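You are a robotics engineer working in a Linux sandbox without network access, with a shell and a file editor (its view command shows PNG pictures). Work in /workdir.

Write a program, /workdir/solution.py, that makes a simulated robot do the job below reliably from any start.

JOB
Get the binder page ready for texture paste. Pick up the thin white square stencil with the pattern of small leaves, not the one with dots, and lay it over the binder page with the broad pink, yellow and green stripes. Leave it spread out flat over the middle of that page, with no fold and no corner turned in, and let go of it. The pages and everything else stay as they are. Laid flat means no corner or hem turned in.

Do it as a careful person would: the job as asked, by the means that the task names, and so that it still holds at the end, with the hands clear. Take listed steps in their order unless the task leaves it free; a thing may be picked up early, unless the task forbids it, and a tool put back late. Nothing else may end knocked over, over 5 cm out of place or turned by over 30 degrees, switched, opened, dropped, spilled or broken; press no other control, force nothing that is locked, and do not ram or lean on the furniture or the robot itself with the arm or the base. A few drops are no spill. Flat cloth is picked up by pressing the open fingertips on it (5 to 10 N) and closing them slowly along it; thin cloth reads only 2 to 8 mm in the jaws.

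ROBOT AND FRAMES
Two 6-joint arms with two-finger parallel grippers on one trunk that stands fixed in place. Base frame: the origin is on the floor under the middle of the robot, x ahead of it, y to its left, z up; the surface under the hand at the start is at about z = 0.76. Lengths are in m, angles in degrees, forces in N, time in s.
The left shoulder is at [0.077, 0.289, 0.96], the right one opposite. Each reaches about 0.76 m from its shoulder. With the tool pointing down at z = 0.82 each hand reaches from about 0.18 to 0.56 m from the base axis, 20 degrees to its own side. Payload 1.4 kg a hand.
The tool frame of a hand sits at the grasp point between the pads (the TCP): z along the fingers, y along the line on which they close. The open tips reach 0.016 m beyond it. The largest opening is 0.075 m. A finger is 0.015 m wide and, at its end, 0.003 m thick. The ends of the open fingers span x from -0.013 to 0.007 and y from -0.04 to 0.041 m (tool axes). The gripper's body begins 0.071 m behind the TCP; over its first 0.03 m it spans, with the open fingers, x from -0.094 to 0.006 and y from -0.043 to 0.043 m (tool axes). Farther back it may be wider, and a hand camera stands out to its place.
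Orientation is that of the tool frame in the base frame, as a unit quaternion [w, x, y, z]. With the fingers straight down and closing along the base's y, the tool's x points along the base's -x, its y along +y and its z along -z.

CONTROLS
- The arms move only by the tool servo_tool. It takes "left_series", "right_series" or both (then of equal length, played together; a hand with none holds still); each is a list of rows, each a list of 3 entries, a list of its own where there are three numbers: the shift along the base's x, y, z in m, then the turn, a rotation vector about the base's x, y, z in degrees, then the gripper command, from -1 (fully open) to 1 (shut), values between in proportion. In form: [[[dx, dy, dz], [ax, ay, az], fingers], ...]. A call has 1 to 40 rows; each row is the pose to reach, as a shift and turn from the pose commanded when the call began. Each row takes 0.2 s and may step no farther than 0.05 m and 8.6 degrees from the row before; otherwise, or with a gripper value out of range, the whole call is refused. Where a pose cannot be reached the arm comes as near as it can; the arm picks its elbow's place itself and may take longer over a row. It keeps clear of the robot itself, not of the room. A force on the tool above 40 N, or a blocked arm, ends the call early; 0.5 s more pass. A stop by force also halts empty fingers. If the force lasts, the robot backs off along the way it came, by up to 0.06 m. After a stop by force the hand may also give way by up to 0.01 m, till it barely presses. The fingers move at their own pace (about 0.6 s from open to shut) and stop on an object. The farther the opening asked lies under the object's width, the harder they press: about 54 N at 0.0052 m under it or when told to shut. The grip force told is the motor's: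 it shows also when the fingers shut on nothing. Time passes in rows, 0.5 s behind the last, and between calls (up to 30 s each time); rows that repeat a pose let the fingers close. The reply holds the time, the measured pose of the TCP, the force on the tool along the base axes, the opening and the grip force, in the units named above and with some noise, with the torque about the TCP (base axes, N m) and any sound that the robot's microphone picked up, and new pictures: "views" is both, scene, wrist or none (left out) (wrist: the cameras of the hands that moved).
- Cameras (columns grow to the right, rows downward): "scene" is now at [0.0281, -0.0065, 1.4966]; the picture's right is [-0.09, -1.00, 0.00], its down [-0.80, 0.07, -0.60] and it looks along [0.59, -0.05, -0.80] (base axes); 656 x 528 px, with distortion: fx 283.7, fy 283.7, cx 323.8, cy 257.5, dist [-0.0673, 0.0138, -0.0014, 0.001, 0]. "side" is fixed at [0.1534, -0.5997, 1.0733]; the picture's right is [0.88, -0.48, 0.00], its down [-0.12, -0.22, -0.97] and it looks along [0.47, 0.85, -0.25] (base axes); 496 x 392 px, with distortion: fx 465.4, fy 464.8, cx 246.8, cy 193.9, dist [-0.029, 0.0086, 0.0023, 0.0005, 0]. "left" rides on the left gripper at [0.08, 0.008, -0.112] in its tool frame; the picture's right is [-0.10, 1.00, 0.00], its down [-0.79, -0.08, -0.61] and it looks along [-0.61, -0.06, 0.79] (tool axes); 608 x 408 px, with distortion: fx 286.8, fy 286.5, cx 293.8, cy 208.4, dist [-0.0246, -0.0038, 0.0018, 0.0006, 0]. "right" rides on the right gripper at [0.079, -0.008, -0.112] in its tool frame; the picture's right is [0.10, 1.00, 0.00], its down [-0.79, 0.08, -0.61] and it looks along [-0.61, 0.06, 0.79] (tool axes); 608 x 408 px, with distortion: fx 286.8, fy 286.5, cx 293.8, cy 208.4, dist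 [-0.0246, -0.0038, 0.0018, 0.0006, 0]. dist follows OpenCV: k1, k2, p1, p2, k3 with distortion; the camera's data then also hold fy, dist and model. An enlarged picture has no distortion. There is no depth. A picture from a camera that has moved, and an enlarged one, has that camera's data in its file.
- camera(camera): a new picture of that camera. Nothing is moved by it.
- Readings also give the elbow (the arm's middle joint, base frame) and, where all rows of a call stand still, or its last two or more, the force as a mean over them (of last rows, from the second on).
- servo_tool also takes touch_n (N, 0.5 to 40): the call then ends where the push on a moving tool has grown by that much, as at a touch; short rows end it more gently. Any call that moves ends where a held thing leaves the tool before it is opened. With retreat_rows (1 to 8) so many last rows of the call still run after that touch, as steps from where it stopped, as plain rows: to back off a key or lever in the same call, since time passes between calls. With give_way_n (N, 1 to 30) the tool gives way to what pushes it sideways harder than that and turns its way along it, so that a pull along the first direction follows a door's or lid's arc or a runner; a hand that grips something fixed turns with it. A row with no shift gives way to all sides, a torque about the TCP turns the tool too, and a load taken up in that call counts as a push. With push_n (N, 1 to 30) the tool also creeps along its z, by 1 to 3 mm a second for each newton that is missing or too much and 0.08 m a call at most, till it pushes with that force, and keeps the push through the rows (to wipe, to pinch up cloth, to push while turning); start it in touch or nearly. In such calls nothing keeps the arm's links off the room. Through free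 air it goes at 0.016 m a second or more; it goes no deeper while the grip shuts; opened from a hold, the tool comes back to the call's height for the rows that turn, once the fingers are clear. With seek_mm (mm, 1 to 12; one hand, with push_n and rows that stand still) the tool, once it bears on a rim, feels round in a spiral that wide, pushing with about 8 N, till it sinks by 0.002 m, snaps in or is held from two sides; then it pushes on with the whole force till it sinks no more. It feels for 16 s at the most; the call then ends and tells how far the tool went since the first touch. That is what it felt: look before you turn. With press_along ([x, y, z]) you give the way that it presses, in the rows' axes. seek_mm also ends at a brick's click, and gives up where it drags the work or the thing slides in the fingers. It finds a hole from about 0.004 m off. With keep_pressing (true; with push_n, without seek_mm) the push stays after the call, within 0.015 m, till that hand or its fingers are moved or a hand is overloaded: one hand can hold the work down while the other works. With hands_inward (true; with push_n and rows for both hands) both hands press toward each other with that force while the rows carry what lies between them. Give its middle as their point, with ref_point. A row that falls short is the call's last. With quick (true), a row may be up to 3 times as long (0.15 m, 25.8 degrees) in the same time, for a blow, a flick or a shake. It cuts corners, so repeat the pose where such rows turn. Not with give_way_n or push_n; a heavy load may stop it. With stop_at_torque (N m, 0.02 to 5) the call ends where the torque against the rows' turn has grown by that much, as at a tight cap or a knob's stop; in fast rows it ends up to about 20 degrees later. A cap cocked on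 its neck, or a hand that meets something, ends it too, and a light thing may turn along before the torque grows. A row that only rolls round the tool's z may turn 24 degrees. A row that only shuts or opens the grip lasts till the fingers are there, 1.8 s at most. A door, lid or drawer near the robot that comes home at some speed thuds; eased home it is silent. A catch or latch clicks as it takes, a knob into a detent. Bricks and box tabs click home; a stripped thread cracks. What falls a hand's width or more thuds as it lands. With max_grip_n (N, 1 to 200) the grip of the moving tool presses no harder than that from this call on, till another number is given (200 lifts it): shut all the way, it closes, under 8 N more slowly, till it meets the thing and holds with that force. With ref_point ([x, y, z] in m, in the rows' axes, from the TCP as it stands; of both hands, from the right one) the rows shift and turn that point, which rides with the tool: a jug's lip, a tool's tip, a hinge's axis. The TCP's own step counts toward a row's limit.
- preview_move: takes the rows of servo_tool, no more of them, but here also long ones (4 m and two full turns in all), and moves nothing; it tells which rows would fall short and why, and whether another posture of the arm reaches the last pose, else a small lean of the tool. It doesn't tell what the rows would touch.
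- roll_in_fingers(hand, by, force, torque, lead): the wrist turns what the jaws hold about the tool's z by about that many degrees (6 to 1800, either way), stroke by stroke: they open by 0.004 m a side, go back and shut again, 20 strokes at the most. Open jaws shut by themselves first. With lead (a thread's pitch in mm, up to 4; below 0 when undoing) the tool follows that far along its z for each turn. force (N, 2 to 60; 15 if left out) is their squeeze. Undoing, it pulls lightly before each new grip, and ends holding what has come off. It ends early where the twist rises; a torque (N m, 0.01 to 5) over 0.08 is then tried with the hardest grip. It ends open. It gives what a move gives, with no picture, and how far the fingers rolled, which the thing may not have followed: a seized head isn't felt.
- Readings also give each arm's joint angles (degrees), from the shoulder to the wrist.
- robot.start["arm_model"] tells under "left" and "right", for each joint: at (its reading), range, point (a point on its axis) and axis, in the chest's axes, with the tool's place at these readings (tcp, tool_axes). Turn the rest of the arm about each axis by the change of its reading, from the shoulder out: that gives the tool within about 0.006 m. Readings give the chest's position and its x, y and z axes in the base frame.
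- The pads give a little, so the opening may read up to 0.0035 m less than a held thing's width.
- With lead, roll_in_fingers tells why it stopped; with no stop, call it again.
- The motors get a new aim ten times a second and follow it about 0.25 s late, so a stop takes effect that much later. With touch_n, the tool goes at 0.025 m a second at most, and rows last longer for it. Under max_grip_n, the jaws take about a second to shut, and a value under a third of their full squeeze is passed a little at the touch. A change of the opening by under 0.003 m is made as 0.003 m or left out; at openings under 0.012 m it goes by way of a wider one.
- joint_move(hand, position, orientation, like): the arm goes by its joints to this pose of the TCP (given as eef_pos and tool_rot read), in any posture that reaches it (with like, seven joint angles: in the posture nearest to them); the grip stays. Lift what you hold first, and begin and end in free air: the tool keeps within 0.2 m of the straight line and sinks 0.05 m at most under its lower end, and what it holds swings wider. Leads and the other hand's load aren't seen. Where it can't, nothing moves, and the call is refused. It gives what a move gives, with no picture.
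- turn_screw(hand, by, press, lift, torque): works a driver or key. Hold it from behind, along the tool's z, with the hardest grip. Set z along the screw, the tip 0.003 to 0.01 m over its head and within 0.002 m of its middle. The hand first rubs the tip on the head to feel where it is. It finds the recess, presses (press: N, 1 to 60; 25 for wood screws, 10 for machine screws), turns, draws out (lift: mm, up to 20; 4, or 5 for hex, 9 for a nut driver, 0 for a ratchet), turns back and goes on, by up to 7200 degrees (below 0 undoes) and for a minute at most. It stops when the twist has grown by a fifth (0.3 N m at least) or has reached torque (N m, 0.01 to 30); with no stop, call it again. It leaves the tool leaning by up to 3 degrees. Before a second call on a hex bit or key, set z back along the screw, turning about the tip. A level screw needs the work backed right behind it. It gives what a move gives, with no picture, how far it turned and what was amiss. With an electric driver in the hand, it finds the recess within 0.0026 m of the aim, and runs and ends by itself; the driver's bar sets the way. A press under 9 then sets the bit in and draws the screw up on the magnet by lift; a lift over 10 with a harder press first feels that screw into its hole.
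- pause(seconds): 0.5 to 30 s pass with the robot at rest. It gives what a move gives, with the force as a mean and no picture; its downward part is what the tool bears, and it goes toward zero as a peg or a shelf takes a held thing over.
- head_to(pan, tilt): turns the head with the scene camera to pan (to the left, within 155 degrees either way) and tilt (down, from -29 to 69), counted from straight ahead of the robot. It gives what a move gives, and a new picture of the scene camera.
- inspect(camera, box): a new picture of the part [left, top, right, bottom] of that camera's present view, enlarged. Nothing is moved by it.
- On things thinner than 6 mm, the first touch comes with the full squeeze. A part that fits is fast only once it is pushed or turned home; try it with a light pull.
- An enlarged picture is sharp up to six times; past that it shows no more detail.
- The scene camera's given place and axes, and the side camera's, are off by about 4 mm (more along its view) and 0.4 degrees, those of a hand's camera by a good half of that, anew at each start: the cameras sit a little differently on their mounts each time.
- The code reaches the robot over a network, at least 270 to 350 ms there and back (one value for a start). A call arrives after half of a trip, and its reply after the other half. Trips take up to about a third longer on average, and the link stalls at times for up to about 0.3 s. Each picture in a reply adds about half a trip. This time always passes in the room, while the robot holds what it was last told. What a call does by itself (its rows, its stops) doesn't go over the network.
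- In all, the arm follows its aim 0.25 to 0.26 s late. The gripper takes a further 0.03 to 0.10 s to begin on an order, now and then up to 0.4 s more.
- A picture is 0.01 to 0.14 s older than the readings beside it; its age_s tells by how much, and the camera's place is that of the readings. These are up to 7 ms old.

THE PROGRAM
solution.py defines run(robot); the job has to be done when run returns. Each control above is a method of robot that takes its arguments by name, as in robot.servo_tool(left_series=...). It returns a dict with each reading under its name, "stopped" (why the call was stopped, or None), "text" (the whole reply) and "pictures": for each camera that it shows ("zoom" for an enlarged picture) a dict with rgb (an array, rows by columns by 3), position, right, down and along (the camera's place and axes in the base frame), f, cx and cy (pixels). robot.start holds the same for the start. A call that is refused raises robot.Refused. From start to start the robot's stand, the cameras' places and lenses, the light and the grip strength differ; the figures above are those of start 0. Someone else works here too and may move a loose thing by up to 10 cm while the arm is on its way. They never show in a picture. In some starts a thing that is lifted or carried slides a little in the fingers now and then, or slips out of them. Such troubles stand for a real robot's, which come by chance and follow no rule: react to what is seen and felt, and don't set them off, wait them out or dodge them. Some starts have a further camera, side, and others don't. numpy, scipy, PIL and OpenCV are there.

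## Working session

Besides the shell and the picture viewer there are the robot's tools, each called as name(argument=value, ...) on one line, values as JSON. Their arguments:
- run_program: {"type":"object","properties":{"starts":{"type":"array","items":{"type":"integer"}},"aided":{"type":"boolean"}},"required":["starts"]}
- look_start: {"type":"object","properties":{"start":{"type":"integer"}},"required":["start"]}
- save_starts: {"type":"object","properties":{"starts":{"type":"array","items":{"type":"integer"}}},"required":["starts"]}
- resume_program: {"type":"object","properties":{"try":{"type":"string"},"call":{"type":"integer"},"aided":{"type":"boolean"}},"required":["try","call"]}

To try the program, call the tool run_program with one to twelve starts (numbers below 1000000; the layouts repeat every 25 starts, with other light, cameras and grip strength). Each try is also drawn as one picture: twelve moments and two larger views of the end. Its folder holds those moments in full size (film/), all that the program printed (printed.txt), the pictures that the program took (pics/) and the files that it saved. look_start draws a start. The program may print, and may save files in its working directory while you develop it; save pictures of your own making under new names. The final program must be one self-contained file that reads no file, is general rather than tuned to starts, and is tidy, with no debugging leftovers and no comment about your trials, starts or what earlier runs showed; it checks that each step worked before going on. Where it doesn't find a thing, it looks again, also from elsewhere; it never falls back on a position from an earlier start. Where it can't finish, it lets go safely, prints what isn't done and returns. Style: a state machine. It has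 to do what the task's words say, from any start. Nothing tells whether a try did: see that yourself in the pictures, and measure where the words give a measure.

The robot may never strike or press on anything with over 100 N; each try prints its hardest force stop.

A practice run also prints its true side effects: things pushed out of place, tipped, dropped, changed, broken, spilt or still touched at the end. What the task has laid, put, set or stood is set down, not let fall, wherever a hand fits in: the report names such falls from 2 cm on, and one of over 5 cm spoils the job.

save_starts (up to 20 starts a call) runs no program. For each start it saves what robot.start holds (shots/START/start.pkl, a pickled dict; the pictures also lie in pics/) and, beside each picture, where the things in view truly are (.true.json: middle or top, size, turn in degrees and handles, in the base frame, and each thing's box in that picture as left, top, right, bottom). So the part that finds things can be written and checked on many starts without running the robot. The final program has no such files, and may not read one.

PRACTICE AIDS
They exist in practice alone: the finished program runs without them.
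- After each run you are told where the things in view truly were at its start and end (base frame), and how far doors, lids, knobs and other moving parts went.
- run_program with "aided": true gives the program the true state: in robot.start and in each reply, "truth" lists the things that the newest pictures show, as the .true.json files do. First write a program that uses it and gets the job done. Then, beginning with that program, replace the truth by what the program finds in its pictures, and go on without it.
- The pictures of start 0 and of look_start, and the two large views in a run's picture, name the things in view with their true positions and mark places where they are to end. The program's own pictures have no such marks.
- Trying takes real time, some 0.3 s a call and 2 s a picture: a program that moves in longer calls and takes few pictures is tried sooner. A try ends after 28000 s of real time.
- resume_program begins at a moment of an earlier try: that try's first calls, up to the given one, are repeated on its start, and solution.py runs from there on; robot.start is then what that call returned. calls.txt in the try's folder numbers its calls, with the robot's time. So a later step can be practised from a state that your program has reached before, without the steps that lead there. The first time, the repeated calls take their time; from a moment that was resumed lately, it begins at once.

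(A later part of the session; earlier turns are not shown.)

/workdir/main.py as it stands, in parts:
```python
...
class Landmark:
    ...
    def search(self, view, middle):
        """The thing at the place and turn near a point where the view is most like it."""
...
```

run_program(starts=[3,4,5], aided=true)

```text
start 3: the program ran to its end; ended at 261 s after 153 calls; force stops 0; side effects: none; picture: runs/011_start3/film.png
truly, at the start (base frame, m): leaf stencil middle [0.38, -0.15, 0.76], its own corners [[0.3, -0.077, 0.76], [0.307, -0.23, 0.76], [0.46, -0.223, 0.76], [0.453, -0.07, 0.76]], 100% lying open; spot of the striped binder page top [0.602, 0.016, 0.76], turned -90.0 degrees; jar lid middle [0.535, 0.173, 0.809], turned -78.0 degrees; heart print wing cutout middle [0.45, 0.281, 0.761], its own corners [[0.435, 0.302, 0.76], [0.426, 0.27, 0.761], [0.463, 0.247, 0.765], [0.477, 0.307, 0.76]], 100% lying open; tall verse card middle [0.32, -0.35, 0.76], its own corners [[0.263, -0.332, 0.76], [0.288, -0.4, 0.76], [0.377, -0.368, 0.76], [0.352, -0.3, 0.76]], 100% lying open; small lace butterfly middle [0.465, 0.29, 0.762], its own corners [[0.441, 0.31, 0.761], [0.441, 0.27, 0.762], [0.486, 0.261, 0.763], [0.491, 0.314, 0.761]], 100% lying open; texture paste jar middle [0.535, 0.173, 0.786], turned -78.0 degrees; seven-leaf sprig cutout middle [0.459, 0.308, 0.762], its own corners [[0.432, 0.326, 0.763], [0.441, 0.299, 0.762], [0.477, 0.291, 0.762], [0.486, 0.313, 0.762]], 100% lying open; long rose cutout middle [0.484, 0.298, 0.761], its own corners [[0.443, 0.326, 0.761], [0.471, 0.281, 0.761], [0.53, 0.276, 0.761], [0.466, 0.331, 0.761]], 100% lying open; thin-veined lace butterfly middle [0.493, 0.302, 0.762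], its own corners [[0.473, 0.322, 0.763], [0.473, 0.286, 0.763], [0.513, 0.273, 0.762], [0.504, 0.335, 0.762]], 100% lying open; spotted lace butterfly middle [0.496, 0.302, 0.763], its own corners [[0.474, 0.322, 0.763], [0.474, 0.282, 0.763], [0.515, 0.264, 0.763], [0.515, 0.34, 0.763]], 100% lying open; narrow heart print cutout middle [0.502, 0.3, 0.76], its own corners [[0.478, 0.321, 0.76], [0.491, 0.273, 0.76], [0.504, 0.273, 0.76], [0.54, 0.312, 0.76]], 100% lying open; long-winged lace butterfly middle [0.514, 0.313, 0.761], its own corners [[0.491, 0.33, 0.761], [0.496, 0.29, 0.762], [0.538, 0.29, 0.761], [0.529, 0.343, 0.762]], 100% lying open; word strip middle [0.557, 0.251, 0.762], its own corners [[0.51, 0.274, 0.761], [0.601, 0.221, 0.76], [0.605, 0.228, 0.76], [0.514, 0.281, 0.761]], 100% lying open; paste spatula middle [0.541, -0.322, 0.769], turned 6.0 degrees; ink blending tool middle [0.47, -0.4, 0.797], turned -90.0 degrees
truly, at the end (base frame, m): leaf stencil middle [0.399, -0.145, 0.763], its own corners [[0.315, -0.078, 0.766], [0.332, -0.227, 0.776], [0.482, -0.213, 0.76], [0.466, -0.061, 0.76]], 100% lying open; spot of the striped binder page top [0.602, 0.016, 0.76], turned -90.0 degrees; tall verse card middle [0.32, -0.35, 0.76], its own corners [[0.263, -0.332, 0.76], [0.288, -0.4, 0.76], [0.377, -0.368, 0.76], [0.352, -0.3, 0.76]], 100% lying open; paste spatula middle [0.541, -0.322, 0.769], turned 6.0 degrees; ink blending tool middle [0.47, -0.4, 0.797], turned -90.0 degrees; kraft card middle [0.5, 0.46, 0.761], its own corners [[0.452, 0.501, 0.761], [0.447, 0.426, 0.761], [0.548, 0.418, 0.761], [0.554, 0.494, 0.761]], 100% lying open; rainbow binder page middle [0.605, -0.129, 0.761], its own corners [[0.5, -0.056, 0.761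], [0.5, -0.202, 0.761], [0.71, -0.202, 0.761], [0.71, -0.057, 0.761]], 100% lying open; seven-leaf sprig cutout middle [0.459, 0.308, 0.762], its own corners [[0.432, 0.326, 0.763], [0.441, 0.299, 0.762], [0.477, 0.291, 0.762], [0.486, 0.313, 0.762]], 100% lying open; heart print wing cutout middle [0.45, 0.281, 0.761], its own corners [[0.435, 0.302, 0.76], [0.426, 0.27, 0.761], [0.463, 0.247, 0.765], [0.477, 0.307, 0.76]], 100% lying open; small lace butterfly middle [0.465, 0.29, 0.762], its own corners [[0.441, 0.31, 0.761], [0.441, 0.27, 0.762], [0.486, 0.261, 0.763], [0.491, 0.314, 0.761]], 100% lying open; long rose cutout middle [0.484, 0.298, 0.761], its own corners [[0.443, 0.326, 0.761], [0.471, 0.281, 0.761], [0.53, 0.276, 0.761], [0.466, 0.331, 0.761]], 100% lying open; thin-veined lace butterfly middle [0.493, 0.302, 0.762], its own corners [[0.473, 0.322, 0.763], [0.473, 0.286, 0.763], [0.513, 0.273, 0.762], [0.504, 0.335, 0.762]], 100% lying open; spotted lace butterfly middle [0.496, 0.302, 0.763], its own corners [[0.474, 0.322, 0.763], [0.474, 0.282, 0.763], [0.515, 0.264, 0.763], [0.515, 0.34, 0.763]], 100% lying open; narrow heart print cutout middle [0.502, 0.3, 0.76], its own corners [[0.478, 0.321, 0.76], [0.491, 0.273, 0.76], [0.504, 0.273, 0.76], [0.54, 0.312, 0.76]], 100% lying open; long-winged lace butterfly middle [0.514, 0.313, 0.761], its own corners [[0.491, 0.33, 0.761], [0.496, 0.29, 0.762], [0.538, 0.29, 0.761], [0.529, 0.343, 0.762]], 100% lying open; striped binder page middle [0.602, 0.016, 0.761], its own corners [[0.495, 0.087, 0.761], [0.5, -0.061, 0.762], [0.709, -0.054, 0.761], [0.704, 0.094, 0.761]], 100% lying open

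start 4: the program ran to its end; ended at 124 s after 85 calls; force stops 0; side effects: none; picture: runs/011_start4/film.png
truly, at the start (base frame, m): leaf stencil middle [0.38, -0.25, 0.76], its own corners [[0.3, -0.177, 0.76], [0.307, -0.33, 0.76], [0.46, -0.323, 0.76], [0.453, -0.17, 0.76]], 100% lying open; spot of the striped binder page top [0.602, -0.084, 0.76], turned -90.0 degrees; heart print wing cutout middle [0.45, 0.181, 0.761], its own corners [[0.435, 0.202, 0.76], [0.426, 0.17, 0.761], [0.463, 0.147, 0.765], [0.477, 0.207, 0.76]], 100% lying open; jar lid middle [0.535, 0.073, 0.809], turned -78.0 degrees; small lace butterfly middle [0.465, 0.19, 0.762], its own corners [[0.441, 0.21, 0.761], [0.441, 0.17, 0.762], [0.486, 0.161, 0.763], [0.491, 0.214, 0.761]], 100% lying open; seven-leaf sprig cutout middle [0.459, 0.208, 0.762], its own corners [[0.432, 0.226, 0.763], [0.441, 0.199, 0.762], [0.477, 0.191, 0.762], [0.486, 0.213, 0.762]], 100% lying open; texture paste jar middle [0.535, 0.073, 0.786], turned -78.0 degrees; long rose cutout middle [0.484, 0.198, 0.761], its own corners [[0.443, 0.226, 0.761], [0.471, 0.181, 0.761], [0.53, 0.176, 0.761], [0.466, 0.231, 0.761]], 100% lying open; thin-veined lace butterfly middle [0.493, 0.202, 0.762], its own corners [[0.473, 0.222, 0.763], [0.473, 0.186, 0.763], [0.513, 0.173, 0.762], [0.504, 0.235, 0.762]], 100% lying open; spotted lace butterfly middle [0.496, 0.202, 0.763], its own corners [[0.474, 0.222, 0.763], [0.474, 0.182, 0.763], [0.515, 0.164, 0.763], [0.515, 0.24, 0.763]], 100% lying open; narrow heart print cutout middle [0.502, 0.2, 0.76], its own corners [[0.478, 0.221, 0.76], [0.491, 0.173, 0.76], [0.504, 0.173, 0.76], [0.54, 0.212, 0.76]], 100% lying open; tall verse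 card middle [0.32, -0.45, 0.76], its own corners [[0.263, -0.432, 0.76], [0.288, -0.5, 0.76], [0.377, -0.468, 0.76], [0.352, -0.4, 0.76]], 100% lying open; long-winged lace butterfly middle [0.514, 0.213, 0.761], its own corners [[0.491, 0.23, 0.761], [0.496, 0.19, 0.762], [0.538, 0.19, 0.761], [0.529, 0.243, 0.762]], 100% lying open; word strip middle [0.557, 0.151, 0.762], its own corners [[0.51, 0.174, 0.761], [0.601, 0.121, 0.76], [0.605, 0.128, 0.76], [0.514, 0.181, 0.761]], 100% lying open; wide rose spray cutout middle [0.577, 0.143, 0.761], its own corners [[0.554, 0.169, 0.761], [0.558, 0.125, 0.76], [0.593, 0.108, 0.762], [0.598, 0.155, 0.76]], 100% lying open; paste spatula middle [0.541, -0.422, 0.769], turned 6.0 degrees
truly, at the end (base frame, m): leaf stencil middle [0.378, -0.256, 0.76], its own corners [[0.294, -0.188, 0.76], [0.31, -0.34, 0.76], [0.462, -0.323, 0.76], [0.446, -0.172, 0.76]], 100% lying open; spot of the striped binder page top [0.602, -0.084, 0.76], turned -90.0 degrees; tall verse card middle [0.32, -0.45, 0.76], its own corners [[0.263, -0.432, 0.76], [0.288, -0.5, 0.76], [0.377, -0.468, 0.76], [0.352, -0.4, 0.76]], 100% lying open; paste spatula middle [0.541, -0.422, 0.769], turned 6.0 degrees; rainbow binder page middle [0.605, -0.229, 0.761], its own corners [[0.5, -0.156, 0.761], [0.5, -0.302, 0.761], [0.71, -0.302, 0.761], [0.71, -0.157, 0.761]], 100% lying open; ink blending tool middle [0.47, -0.5, 0.797], turned -90.0 degrees; striped binder page middle [0.602, -0.084, 0.761], its own corners [[0.495, -0.013, 0.761], [0.5, -0.161, 0.762], [0.709, -0.154, 0.761], [0.704, -0.006, 0.761]], 100% lying open; kraft card middle [0.5, 0.36, 0.761], its own corners [[0.452, 0.401, 0.761], [0.447, 0.326, 0.761], [0.548, 0.318,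 0.761], [0.554, 0.394, 0.761]], 100% lying open; blank binder page middle [0.54, 0.505, 0.76], its own corners [[0.434, 0.577, 0.76], [0.436, 0.429, 0.76], [0.646, 0.433, 0.76], [0.644, 0.581, 0.76]], 100% lying open; seven-leaf sprig cutout middle [0.459, 0.208, 0.762], its own corners [[0.432, 0.226, 0.763], [0.441, 0.199, 0.762], [0.477, 0.191, 0.762], [0.486, 0.213, 0.762]], 100% lying open; jar lid middle [0.535, 0.073, 0.809], turned -78.0 degrees; small lace butterfly middle [0.465, 0.19, 0.762], its own corners [[0.441, 0.21, 0.761], [0.441, 0.17, 0.762], [0.486, 0.161, 0.763], [0.491, 0.214, 0.761]], 100% lying open; heart print wing cutout middle [0.45, 0.181, 0.761], its own corners [[0.435, 0.202, 0.76], [0.426, 0.17, 0.761], [0.463, 0.147, 0.765], [0.477, 0.207, 0.76]], 100% lying open; texture paste jar middle [0.535, 0.073, 0.786], turned -78.0 degrees; long rose cutout middle [0.484, 0.198, 0.761], its own corners [[0.443, 0.226, 0.761], [0.471, 0.181, 0.761], [0.53, 0.176, 0.761], [0.466, 0.231, 0.761]], 100% lying open; thin-veined lace butterfly middle [0.493, 0.202, 0.762], its own corners [[0.473, 0.222, 0.763], [0.473, 0.186, 0.763], [0.513, 0.173, 0.762], [0.504, 0.235, 0.762]], 100% lying open

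start 5: the program ran to its end; ended at 259 s after 155 calls; force stops 0; side effects: none; picture: runs/011_start5/film.png
truly, at the start (base frame, m): leaf stencil middle [0.38, -0.2, 0.76], its own corners [[0.3, -0.127, 0.76], [0.307, -0.28, 0.76], [0.46, -0.273, 0.76], [0.453, -0.12, 0.76]], 100% lying open; spot of the striped binder page top [0.602, -0.034, 0.76], turned -90.0 degrees; tall verse card middle [0.32, -0.4, 0.76], its own corners [[0.263, -0.382, 0.76], [0.288, -0.45, 0.76], [0.377, -0.418, 0.76], [0.352, -0.35, 0.76]], 100% lying open; heart print wing cutout middle [0.45, 0.231, 0.761], its own corners [[0.435, 0.252, 0.76], [0.426, 0.22, 0.761], [0.463, 0.197, 0.765], [0.477, 0.257, 0.76]], 100% lying open; jar lid middle [0.535, 0.123, 0.809], turned -78.0 degrees; small lace butterfly middle [0.465, 0.24, 0.762], its own corners [[0.441, 0.26, 0.761], [0.441, 0.22, 0.762], [0.486, 0.211, 0.763], [0.491, 0.264, 0.761]], 100% lying open; seven-leaf sprig cutout middle [0.459, 0.258, 0.762], its own corners [[0.432, 0.276, 0.763], [0.441, 0.249, 0.762], [0.477, 0.241, 0.762], [0.486, 0.263, 0.762]], 100% lying open; texture paste jar middle [0.535, 0.123, 0.786], turned -78.0 degrees; rainbow binder page middle [0.605, -0.179, 0.761], its own corners [[0.5, -0.106, 0.761], [0.5, -0.252, 0.761], [0.71, -0.252, 0.761], [0.71, -0.107, 0.761]], 100% lying open; long rose cutout middle [0.484, 0.248, 0.761], its own corners [[0.443, 0.276, 0.761], [0.471, 0.231, 0.761], [0.53, 0.226, 0.761], [0.466, 0.281, 0.761]], 100% lying open; striped binder page middle [0.602, -0.034, 0.761], its own corners [[0.495, 0.037, 0.761], [0.5, -0.111, 0.762], [0.709, -0.104, 0.761], [0.704, 0.044, 0.761]], 100% lying open; thin-veined lace butterfly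 middle [0.493, 0.252, 0.762], its own corners [[0.473, 0.272, 0.763], [0.473, 0.236, 0.763], [0.513, 0.223, 0.762], [0.504, 0.285, 0.762]], 100% lying open; spotted lace butterfly middle [0.496, 0.252, 0.763], its own corners [[0.474, 0.272, 0.763], [0.474, 0.232, 0.763], [0.515, 0.214, 0.763], [0.515, 0.29, 0.763]], 100% lying open; paste spatula middle [0.541, -0.372, 0.769], turned 6.0 degrees; narrow heart print cutout middle [0.502, 0.25, 0.76], its own corners [[0.478, 0.271, 0.76], [0.491, 0.223, 0.76], [0.504, 0.223, 0.76], [0.54, 0.262, 0.76]], 100% lying open; long-winged lace butterfly middle [0.514, 0.263, 0.761], its own corners [[0.491, 0.28, 0.761], [0.496, 0.24, 0.762], [0.538, 0.24, 0.761], [0.529, 0.293, 0.762]], 100% lying open
truly, at the end (base frame, m): leaf stencil middle [0.374, -0.19, 0.768], its own corners [[0.289, -0.133, 0.794], [0.319, -0.282, 0.777], [0.465, -0.245, 0.767], [0.426, -0.098, 0.773]], 100% lying open; spot of the striped binder page top [0.602, -0.034, 0.76], turned -90.0 degrees; tall verse card middle [0.32, -0.4, 0.76], its own corners [[0.263, -0.382, 0.76], [0.288, -0.45, 0.76], [0.377, -0.418, 0.76], [0.352, -0.35, 0.76]], 100% lying open; paste spatula middle [0.541, -0.372, 0.769], turned 6.0 degrees; rainbow binder page middle [0.605, -0.179, 0.761], its own corners [[0.5, -0.106, 0.761], [0.5, -0.252, 0.761], [0.71, -0.252, 0.761], [0.71, -0.107, 0.761]], 100% lying open; ink blending tool middle [0.47, -0.45, 0.797], turned -90.0 degrees; kraft card middle [0.5, 0.41, 0.761], its own corners [[0.452, 0.451, 0.761], [0.447, 0.376, 0.761], [0.548, 0.368, 0.761], [0.554, 0.444, 0.761]], 100% lying open; seven-leaf sprig cutout middle [0.459, 0.258, 0.762], its own corners [[0.432, 0.276, 0.763], [0.441, 0.249, 0.762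], [0.477, 0.241, 0.762], [0.486, 0.263, 0.762]], 100% lying open; striped binder page middle [0.602, -0.034, 0.761], its own corners [[0.495, 0.037, 0.761], [0.5, -0.111, 0.762], [0.709, -0.104, 0.761], [0.704, 0.044, 0.761]], 100% lying open; heart print wing cutout middle [0.45, 0.231, 0.761], its own corners [[0.435, 0.252, 0.76], [0.426, 0.22, 0.761], [0.463, 0.197, 0.765], [0.477, 0.257, 0.76]], 100% lying open; small lace butterfly middle [0.465, 0.24, 0.762], its own corners [[0.441, 0.26, 0.761], [0.441, 0.22, 0.762], [0.486, 0.211, 0.763], [0.491, 0.264, 0.761]], 100% lying open; blank binder page middle [0.54, 0.555, 0.76], its own corners [[0.434, 0.627, 0.76], [0.436, 0.479, 0.76], [0.646, 0.483, 0.76], [0.644, 0.631, 0.76]], 100% lying open; long rose cutout middle [0.484, 0.248, 0.761], its own corners [[0.443, 0.276, 0.761], [0.471, 0.231, 0.761], [0.53, 0.226, 0.761], [0.466, 0.281, 0.761]], 100% lying open; thin-veined lace butterfly middle [0.493, 0.252, 0.762], its own corners [[0.473, 0.272, 0.763], [0.473, 0.236, 0.763], [0.513, 0.223, 0.762], [0.504, 0.285, 0.762]], 100% lying open; spotted lace butterfly middle [0.496, 0.252, 0.763], its own corners [[0.474, 0.272, 0.763], [0.474, 0.232, 0.763], [0.515, 0.214, 0.763], [0.515, 0.29, 0.763]], 100% lying open; narrow heart print cutout middle [0.502, 0.25, 0.76], its own corners [[0.478, 0.271, 0.76], [0.491, 0.223, 0.76], [0.504, 0.223, 0.76], [0.54, 0.262, 0.76]], 100% lying open
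```

```bash
cd /workdir && for d in runs/011*; do grep '@@\|>> grip\|Trace\|Error' $d/log.txt | sed 's/  */ /g; s/(\[6.*//' | cut -c1-130; done
```

```text
@@ inset 0.03 g0 0.051
 >> grip [46.7 0. ] 0.2 drawn [(89, 9.0), (58, -8.1)]
@@ lifted ST [339, -155, 75] yaw 1 pitch -57 near 52 far 130 cz [125, 122, 0, 0] top 155 open 0.43 
@@ shaken ST [324, -152, 76] yaw 0 pitch -77 near 51 far 129 cz [144, 144, 1, 1] top 154 open 0.23 
@@ down ST [379, -148, 23] yaw 4 pitch 0 near 83 far 141 cz [0, 0, 0, 0] top 56 open 0.80 
@@ END ST [384, -150, 1] yaw 5 pitch -1 near 152 far 152 cz [3, 3, 0, 0] top 8 open 1.00 
@@ inset 0.03 g0 0.048
 >> grip [46.4 -1.8] -0.7 drawn [(91, 9.6), (52, -11.2)]
@@ lifted ST [377, -149, 121] yaw 7 pitch 1 near 48 far 124 cz [94, 87, 86, 98] top 159 open 0.63 
@@ shaken ST [378, -147, 126] yaw 7 pitch 1 near 47 far 124 cz [97, 91, 91, 102] top 162 open 0.63 
@@ down ST [382, -147, 27] yaw 6 pitch 0 near 67 far 131 cz [0, 0, 0, 0] top 61 open 0.72 
@@ END ST [387, -147, 1] yaw 7 pitch -1 near 152 far 153 cz [3, 4, 0, 0] top 9 open 1.00 
@@ inset 0.03 g0 0.045
 >> grip [44.7 -0.6] -0.6 drawn [(96, 11.0), (52, -12.4)]
@@ lifted ST [345, -155, 75] yaw 4 pitch -60 near 51 far 130 cz [128, 127, 0, 0] top 155 open 0.40 
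@@ shaken ST [333, -152, 77] yaw 3 pitch -77 near 50 far 127 cz [144, 145, 2, 1] top 154 open 0.23 
@@ down ST [388, -145, 23] yaw 7 pitch 0 near 82 far 142 cz [0, 0, 0, 0] top 56 open 0.79 
@@ END ST [392, -144, 2] yaw 7 pitch -2 near 151 far 153 cz [4, 8, 0, 0] top 13 open 1.00 
@@ inset 0.03 g0 0.042
 >> grip [46.7 -0.1] -0.5 drawn [(83, 12.9), (45, -11.8)]
@@ lifted ST [348, -148, 76] yaw 6 pitch -69 near 35 far 123 cz [135, 138, 0, 0] top 156 open 0.30 
@@ shaken ST [330, -146, 78] yaw -51 pitch -89 near 35 far 120 cz [151, 156, 10, 5] top 156 open 0.19 
@@ down ST [393, -143, 24] yaw 4 pitch 0 near 74 far 147 cz [0, 0, 0, 0] top 60 open 0.79 
@@ END ST [399, -145, 3] yaw 6 pitch -4 near 150 far 153 cz [6, 16, 0, 0] top 21 open 1.00 
@@ inset 0.045 g0 0.051
 >> grip [30.3 -0.7] -0.1 drawn [(31, -2.0), (87, -9.3)]
@@ no buckle
@@ inset 0.045 g0 0.048
 >> grip [29. -1.2] 0.2 drawn [(42, -1.5), (95, -9.3)]
@@ no buckle
@@ inset 0.045 g0 0.045
 >> grip [32.3 -1.2] -0.3 drawn [(35, -3.0), (80, -9.2)]
@@ no buckle
@@ inset 0.045 g0 0.042
 >> grip [29.7 -1.6] 0.1 drawn [(52, -4.3), (82, -7.8)]
@@ no buckle
@@ inset 0.06 g0 0.051
 >> grip [15.6 -0.6] -0.2 drawn [(114, 5.2), (103, -8.2)]
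@@ lifted ST [378, -198, 2] yaw 5 pitch -3 near 153 far 153 cz [9, 6, 0, 0] top 10 open 1.00 
@@ shaken ST [378, -198, 2] yaw 5 pitch -3 near 153 far 153 cz [9, 6, 0, 0] top 10 open 1.00 
@@ down ST [378, -198, 2] yaw 5 pitch -3 near 153 far 153 cz [9, 6, 0, 0] top 10 open 1.00 
@@ END ST [378, -198, 2] yaw 5 pitch -3 near 153 far 153 cz [9, 6, 0, 0] top 10 open 1.00 
@@ inset 0.06 g0 0.048
 >> grip [16.2 0.1] -0.5 drawn [(117, 4.6), (96, -10.0)]
@@ lifted ST [374, -195, 3] yaw 5 pitch -3 near 153 far 153 cz [11, 7, 0, 0] top 11 open 1.00 
@@ shaken ST [374, -195, 3] yaw 5 pitch -3 near 153 far 153 cz [11, 7, 0, 0] top 11 open 1.00 
@@ down ST [374, -195, 3] yaw 5 pitch -3 near 153 far 153 cz [11, 7, 0, 0] top 11 open 1.00 
@@ END ST [374, -195, 3] yaw 5 pitch -3 near 153 far 153 cz [11, 7, 0, 0] top 11 open 1.00 
@@ inset 0.06 g0 0.045
 >> grip [13.3 -0.2] 0.4 drawn [(129, 7.4), (97, -10.6)]
@@ lifted ST [363, -197, 118] yaw 6 pitch -23 near 71 far 107 cz [124, 116, 58, 67] top 177 open 0.52 
@@ shaken ST [368, -195, 122] yaw 6 pitch -23 near 71 far 107 cz [128, 120, 63, 71] top 181 open 0.52 
@@ down ST [375, -194, 28] yaw 7 pitch -1 near 68 far 123 cz [3, 0, 0, 0] top 63 open 0.63 
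@@ END ST [373, -192, 6] yaw 9 pitch -5 near 153 far 152 cz [23, 13, 5, 7] top 23 open 1.00 
@@ inset 0.06 g0 0.042
 >> grip [16.3 -1. ] -0.3 drawn [(124, 4.9), (91, -10.7)]
@@ lifted ST [365, -193, 119] yaw 10 pitch -21 near 78 far 111 cz [124, 114, 59, 73] top 175 open 0.56 
@@ shaken ST [370, -192, 124] yaw 9 pitch -20 near 78 far 112 cz [128, 119, 66, 80] top 180 open 0.56 
@@ down ST [375, -191, 30] yaw 8 pitch -1 near 77 far 121 cz [6, 1, 0, 0] top 64 open 0.64 
@@ END ST [374, -190, 8] yaw 14 pitch -6 near 153 far 152 cz [34, 17, 7, 13] top 34 open 1.00 
```

```bash
cd /workdir && sed -n '/@@ inset/,/## survey\|>> page/p' runs/011_start4/log.txt | grep -v '^\(.*\)-> tips \[ 29\|^\(.*\)-> tips \[ 30' | sed 's/  */ /g; s/(\[6.*//' | cut -c1-120 | head -30; echo; sed -n '/@@ inset/,/@@ lifted/p' runs/011_start5/log.txt | sed 's/  */ /g; s/(\[6.*//' | cut -c1-120 | head -36
```

```text
@@ inset 0.045 g0 0.051
16 mv [ 0. 0. -45.] -> tips [ 350.5 -253.7 4. ] [ 2.4 -0.5 -0.6] F [0.3, 0.2, 0.3] w 75.0 0.1 stopped in row 6 (right ha
 ST [380, -250, 0] yaw 3 pitch 0 near 153 far 152 cz [0, 0, 0, 0] top 0 open 1.00 
17 mv [0. 0. 0.] -> tips [ 351.8 -252.8 3.1] [ 2.6 -0.2 -0.5] F [-0.7, -1.6, 8.9] w 75.0 0.1 
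 ST [380, -250, 0] yaw 3 pitch 0 near 152 far 152 cz [0, 0, 0, 0] top 0 open 1.00 
18 sight True 285 [ 351.2 -253.4 3.8] [ 2.6 -0.2 -0.6] off [ 2.7 -3.5 3.3]
19 mv [0. 0. 0.] -> tips [ 351.9 -251.8 3.3] [ 2.7 -0.1 0. ] F [-3.0, 0.0, 10.0] w 52.8 2.5 
 ST [381, -254, 3] yaw 3 pitch 0 near 143 far 152 cz [0, 0, 1, 1] top 15 open 0.99 
 >> grip [30.3 -0.7] -0.1 drawn [(31, -2.0), (87, -9.3)]
@@ no buckle
21 mv [0. 0. 0.] -> tips [ 351.9 -251.8 4.3] [ 2.6 -0.1 0.1] F [0.5, 0.6, 0.0] w 74.4 0.0 
 ST [381, -255, 0] yaw 3 pitch 0 near 152 far 152 cz [0, 0, 0, 0] top 0 open 1.00 
22 mv [ 0. 0. 60.] -> tips [ 347.2 -254.2 44.7] [ 2.7 -0.9 -0.3] F [-0.6, 0.0, -2.1] w 74.4 0.0 
 ST [381, -255, 0] yaw 3 pitch 0 near 153 far 152 cz [0, 0, 0, 0] top 0 open 1.00 
23 mv [ 0. 0. 95.3] -> tips [ 347.6 -254.2 139.7] [ 2.7 -0.9 -0.3] F [-0.1, -0.3, -2.7] w 74.4 0.0 
 >> page [602.9 -87.3] 1.6 193 stencil [ 382.2 -257.9] 3.0 544
@@ inset 0.045 g0 0.048
37 mv [ 0. 0. -45.] -> tips [ 352.3 -259.3 3.6] [ 2.6 -0. -0.6] F [1.0, 0.2, 0.7] w 74.4 0.0 stopped in row 6 (right han
 ST [380, -255, 0] yaw 3 pitch 0 near 153 far 152 cz [0, 0, 0, 0] top 0 open 1.00 
38 mv [0. 0. 0.] -> tips [ 352.5 -258.2 3.1] [ 2.7 0.1 -0.6] F [-0.3, 0.2, 9.4] w 74.4 0.1 
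 ST [380, -255, 0] yaw 3 pitch 0 near 152 far 152 cz [0, 0, 0, 0] top 0 open 1.00 
39 sight True 284 [ 353.1 -258.1 4. ] [ 2.8 0. -0.5] off [ 3.5 -2.8 3.4]
40 mv [0. 0. 0.] -> tips [ 353.2 -256.1 3.4] [ 2.9 -0.1 0.1] F [-2.0, -0.2, 9.2] w 52.2 2.3 
 ST [380, -260, 3] yaw 3 pitch 0 near 142 far 152 cz [0, 0, 1, 1] top 16 open 1.00 
 >> grip [29. -1.2] 0.2 drawn [(42, -1.5), (95, -9.3)]
@@ no buckle
42 mv [0. 0. 0.] -> tips [ 353.3 -256.3 3.4] [ 2.9 -0.1 0.1] F [-1.0, -0.7, 9.9] w 74.7 0.0 
 ST [381, -253, 0] yaw 4 pitch 0 near 152 far 153 cz [0, 0, 0, 0] top 0 open 1.00 
43 mv [ 0. 0. 60.] -> tips [ 347.4 -258.7 44.6] [ 2.9 -1.3 -0.5] F [0.5, 0.2, -4.1] w 75.0 0.0 
 ST [379, -253, 0] yaw 5 pitch 0 near 152 far 152 cz [0, 0, 0, 0] top 0 open 1.00 

@@ inset 0.06 g0 0.051
16 mv [ 0. 0. -45.] -> tips [ 365.6 -194.5 0.2] [ 2.9 -0.2 -0.4] F [0.5, 0.8, 0.7] w 75.0 0.1 stopped in row 7 (right ha
 ST [380, -200, 0] yaw 3 pitch 0 near 152 far 153 cz [0, 0, 0, 0] top 0 open 1.00 
17 mv [0. 0. 0.] -> tips [ 366.5 -194. -1.1] [ 3.6 0.1 -0.1] F [-0.3, 0.3, 8.9] w 75.0 0.1 
 ST [380, -199, 0] yaw 3 pitch 0 near 152 far 152 cz [0, 0, 0, 0] top 0 open 1.00 
18 sight True 333 [ 366.1 -193.7 -0.1] [ 3. -0.1 -0. ] off [ 1.9 5.4 -0.1]
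19 mv [0. 0. 0.] -> tips [ 366.2 -192.3 -0.1] [ 3.2 -0.1 0.3] F [0.0, -0.8, 8.6] w 52.5 2.7 
 ST [380, -201, 4] yaw 2 pitch 0 near 134 far 151 cz [0, 0, 1, 0] top 23 open 0.96 
 >> grip [15.6 -0.6] -0.2 drawn [(114, 5.2), (103, -8.2)]
21 mv [ 0. 0. 10.1] -> tips [ 366.1 -192.2 0.6] [ 3.2 -0.1 0.3] F [1.1, -0.3, 3.9] w 52.5 1.7 
 ST [380, -201, 4] yaw 2 pitch 0 near 134 far 152 cz [0, 0, 1, 0] top 24 open 0.96 
22 mv [0. 0. 5.] -> tips [ 365.5 -192. 1.2] [ 3.2 -0.2 0.3] F [0.8, 0.2, 1.8] w 50.0 1.2 
 ST [380, -201, 5] yaw 3 pitch 0 near 130 far 150 cz [0, 0, 0, 0] top 26 open 0.96 
23 mv [0. 0. 5.] -> tips [ 363.1 -193.4 2.8] [ 3.2 -0.8 0. ] F [1.0, 0.2, -1.5] w 49.6 0.2 
 ST [377, -198, 1] yaw 5 pitch -1 near 153 far 153 cz [7, 0, 0, 0] top 7 open 1.00 
24 mv [0. 0. 5.] -> tips [ 360.4 -194.8 5.3] [ 3.2 -1.4 -0.2] F [1.2, -0.6, -2.4] w 49.6 0.1 
 ST [378, -198, 2] yaw 5 pitch -3 near 153 far 153 cz [9, 6, 0, 0] top 10 open 1.00 
25 mv [0. 0. 5.] -> tips [ 359.9 -195.3 10.1] [ 3.1 -1.5 -0.2] F [0.0, -0.2, -1.9] w 46.6 0.1 
26 mv [0. 0. 5.] -> tips [ 360.2 -195.1 14. ] [ 3.2 -1.6 -0.3] F [0.5, 0.4, -1.4] w 43.5 0.0 
27 mv [0. 0. 5.] -> tips [ 360.4 -194.8 19.3] [ 3.2 -1.5 -0.2] F [3.2, 0.8, -4.1] w 43.5 0.0 
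28 mv [0. 0. 5.] -> tips [ 360. -195.5 24.3] [ 3.1 -1.5 -0.2] F [0.1, -0.3, -2.3] w 37.9 0.1 
29 mv [0. 0. 0.] -> tips [ 362.9 -195.3 29.6] [ 2.8 31.6 -2.4] F [3.1, 0.8, -1.6] w 37.9 0.0 
30 mv [0. 0. 5.] -> tips [ 363.5 -195.3 33. ] [ 2.6 31.8 -2.1] F [3.5, -0.3, -3.5] w 37.9 0.0 
31 mv [0. 0. 5.] -> tips [ 360.6 -196.4 36.9] [ 2.8 31.4 -2.4] F [-0.1, -0.4, -2.0] w 37.9 0.1 
32 mv [0. 0. 0.] -> tips [ 361.5 -196.1 39.1] [ 2.8 31.6 -2.4] F [-0.4, -0.8, -1.6] w 30.9 0.1 
33 mv [ 0. 0. 100.9] -> tips [ 360.8 -196.8 135.2] [ 3.1 31.2 -2.5] F [0.0, 0.2, -4.4] w 30.9 0.1 
@@ lifted ST [378, -198, 2] yaw 5 pitch -3 near 153 far 153 cz [9, 6, 0, 0] top 10 open 1.00 
@@ inset 0.06 g0 0.048
55 mv [ 0. 0. -45.] -> tips [ 362.9 -193.1 -0.7] [ 5.6 0.5 -0.8] F [0.0, -0.7, 1.2] w 75.0 0.0 stopped in row 7 (right h
 ST [377, -198, 2] yaw 5 pitch -2 near 153 far 152 cz [4, 6, 0, 2] top 8 open 1.00 
56 mv [0. 0. 0.] -> tips [ 363.9 -191.3 -1.9] [ 5.6 0.8 -0.3] F [-1.3, -1.4, 9.1] w 74.8 0.0 
 ST [378, -196, 2] yaw 5 pitch -1 near 152 far 152 cz [4, 4, 0, 2] top 7 open 1.00 
57 sight True 245 [ 363.3 -193.1 -0.7] [ 5.5 -0.2 -0.3] off [ 1.4 3.1 -1. ]
58 mv [0. 0. 0.] -> tips [ 364. -191.6 -1. ] [ 5.5 -0.1 -0. ] F [-2.7, -0.8, 10.0] w 53.0 1.9 
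 ST [379, -199, 4] yaw 3 pitch 0 near 134 far 151 cz [0, 0, 1, 0] top 24 open 0.98 
 >> grip [16.2 0.1] -0.5 drawn [(117, 4.6), (96, -10.0)]
```

```bash
cd /workdir && cat > cl.py <<'E'
import sys,re
# compact log: merge each move with the stencil truth that follows
a,b=sys.argv[2],sys.argv[3]; on=False; out=[]
for l in open(sys.argv[1]+'/log.txt'):
    l=re.sub(r' +',' ',l.strip()).replace('[ ','[').replace(' ]',']').replace(', ',',')
    if re.search(a,l): on=True
    if on:
        l=re.sub(r'mv \[[^\]]*\] -> tips ','',l); l=re.sub(r'F \[[^,]*,[^,]*,([^\]]*)\]',r'F\1',l); l=re.sub(r'stopped in.*','STOP',l)
        l=re.sub(r' open [\d.]+','',l).replace(',None)','').replace('(','').replace('None','')
        if len(sys.argv)<5: l=re.sub(r' \[\d+,-?\d+\]$','',l)
        l=l.replace('yaw ','y').replace('pitch ','p').replace('near ','n').replace('far ','f').replace('top ','t')
        if l.startswith('ST') and out and ' | ' not in out[-1]: out[-1]+=' | '+l[3:]
        elif not l.startswith('ST'): out.append(l)
        if re.search(b,l): on=False
print('\n'.join(out))
E
python3 cl.py runs/011_start3 '@@ inset' '@@ lifted' | head -36
```

```text
@@ inset 0.03 g0 0.051
16 [328.5 -144.4 1.3] [2.6 0.3 -0.2] F-0.8 w 74.9 0.2 STOP | [379,-150,0] y3 p0 n153 f153 cz [0,0,0,0] t0
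17 [327.3 -143.6 0.1] [2.7 0.1 0.1] F9.0 w 74.9 0.1 | [378,-149,0] y3 p0 n152 f152 cz [0,0,0,0] t0
18 sight True 323 [328.3 -144.4 0.3] [2.2 -0.1 -0.1] off [-1.6 -1.4 0.5]
19 [328.8 -144.2 0.3] [2.1 -0.1 0.1] F9.0 w 52.3 1.8 | [378,-147,5] y3 p1 n133 f151 cz [0,0,2,1] t21
>> grip [46.7 0.] 0.2 drawn [89,9.0),58,-8.1)]
21 [328.4 -143.7 1.2] [2.3 -0.1 -0.1] F4.1 w 52.3 0.4 | [378,-148,5] y3 p1 n134 f152 cz [0,0,2,1] t21
22 [327.8 -144.2 2.] [2.2 -0.4 -0.] F0.1 w 51.4 1.7 | [377,-148,5] y3 p1 n132 f152 cz [0,0,2,1] t21
23 [326.3 -145.2 4.] [2.2 -0.7 -0.3] F0.8 w 48.5 1.0 | [375,-149,7] y4 p0 n129 f150 cz [0,0,2,0] t24
24 [323.9 -146.8 7.8] [2.2 -1.1 -0.4] F-1.9 w 48.5 0.9 | [373,-150,9] y4 p0 n127 f149 cz [0,0,2,0] t27
25 [323.3 -146.8 11.9] [2.3 -1.4 -0.6] F0.5 w 45.6 4.2 | [372,-151,13] y4 p0 n120 f145 cz [0,0,0,0] t32
26 [324. -147.8 17.9] [2.3 -1.2 -0.7] F-1.2 w 42.2 0.8 | [373,-151,17] y3 p0 n111 f141 cz [0,0,0,0] t39
27 [324.8 -147.2 22.6] [2.3 -1. -0.6] F-0.6 w 39.6 0.6 | [373,-151,19] y3 p0 n103 f141 cz [0,0,0,0] t45
28 [323.6 -147.6 25.9] [2.3 -1.1 -0.7] F-2.7 w 39.6 0.8 | [372,-151,21] y4 p0 n99 f138 cz [0,0,0,0] t49
29 [326.9 -145.8 30.5] [3.2 30.7 -2.3] F-0.9 w 39.6 0.6 | [376,-151,19] y4 p0 n103 f143 cz [0,0,0,0] t46
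30 [326.8 -145.4 34.9] [3.4 31.4 -2.6] F-2.4 w 35.5 0.3 | [376,-151,22] y5 p0 n96 f139 cz [0,0,0,0] t50
31 [325.4 -146.9 35.] [3.6 31.1 -3.] F-1.0 w 31.0 0.2 | [374,-151,23] y5 p0 n89 f136 cz [0,0,0,0] t52
32 [325.4 -148.3 136.5] [3.6 30.8 -3.1] F-4.1 w 30.7 0.8 | [339,-155,75] y1 p-57 n52 f130 cz [125,122,0,0] t155
@@ lifted ST [339,-155,75] y1 p-57 n52 f130 cz [125,122,0,0] t155
@@ inset 0.03 g0 0.048
54 [331.9 -145.9 0.] [5.3 0.1 -0.6] F0.6 w 74.9 0.0 STOP | [383,-150,1] y5 p-1 n152 f153 cz [1,2,0,0] t6
55 [331.8 -144.6 -1.4] [5.6 0. -0.4] F9.5 w 74.9 0.0 | [383,-149,0] y5 p-0 n152 f153 cz [1,1,0,0] t5
56 sight True 285 [332.5 -145.4 0.1] [5.6 -0.4 -0.3] off [-2.4 -1.6 0.5]
57 [332.9 -145.3 0.1] [5.5 -0.4 -0.2] F10.8 w 52.3 1.6 | [382,-149,6] y5 p1 n125 f151 cz [0,0,2,2] t24
>> grip [46.4 -1.8] -0.7 drawn [91,9.6),52,-11.2)]
59 [333.1 -145.4 1.5] [5.5 -0.4 -0.2] F1.5 w 52.3 0.9 | [382,-149,6] y5 p1 n125 f151 cz [0,0,2,2] t24
60 [330.9 -146.7 3.] [5.5 -0.8 -0.3] F0.0 w 47.8 0.9 | [381,-149,7] y6 p0 n126 f151 cz [0,0,2,0] t24
61 [327.5 -147.9 5.6] [5.6 -1.5 -0.6] F-1.4 w 47.8 0.7 | [377,-150,8] y6 p0 n125 f151 cz [0,0,2,0] t26
62 [327. -148.3 9.5] [5.5 -1.8 -0.7] F-2.0 w 47.8 0.8 | [377,-150,10] y6 p0 n122 f149 cz [0,0,2,0] t30
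63 [327.7 -149.1 14.4] [5.3 -1.5 -0.6] F-2.9 w 42.7 0.3 | [376,-151,15] y5 p0 n113 f145 cz [0,0,0,1] t36
64 [327.1 -149.1 18.8] [5.4 -1.4 -0.6] F-1.3 w 42.7 0.5 | [376,-151,17] y5 p0 n110 f142 cz [0,0,0,1] t41
65 [327.1 -149.4 24.1] [5.4 -1.7 -0.8] F-1.4 w 37.2 0.4 | [376,-151,21] y5 p0 n96 f138 cz [0,0,0,0] t48
66 [331.2 -148.6 28.4] [6.9 30.8 -2.7] F-0.6 w 37.2 0.2 | [379,-152,20] y6 p0 n96 f140 cz [0,0,0,1] t46
67 [331.4 -148. 32.5] [6.8 31.2 -2.4] F-1.5 w 37.2 0.8 | [380,-151,22] y6 p0 n91 f138 cz [0,0,0,0] t51
68 [328.9 -149.4 35.4] [6.9 30.8 -2.7] F-2.8 w 37.2 0.7 | [378,-153,23] y6 p0 n87 f138 cz [0,0,0,0] t54
69 [329. -148.9 35.8] [6.6 30.9 -2.5] F-2.8 w 29.5 0.3 | [377,-152,25] y6 p0 n77 f132 cz [0,0,0,2] t55
```

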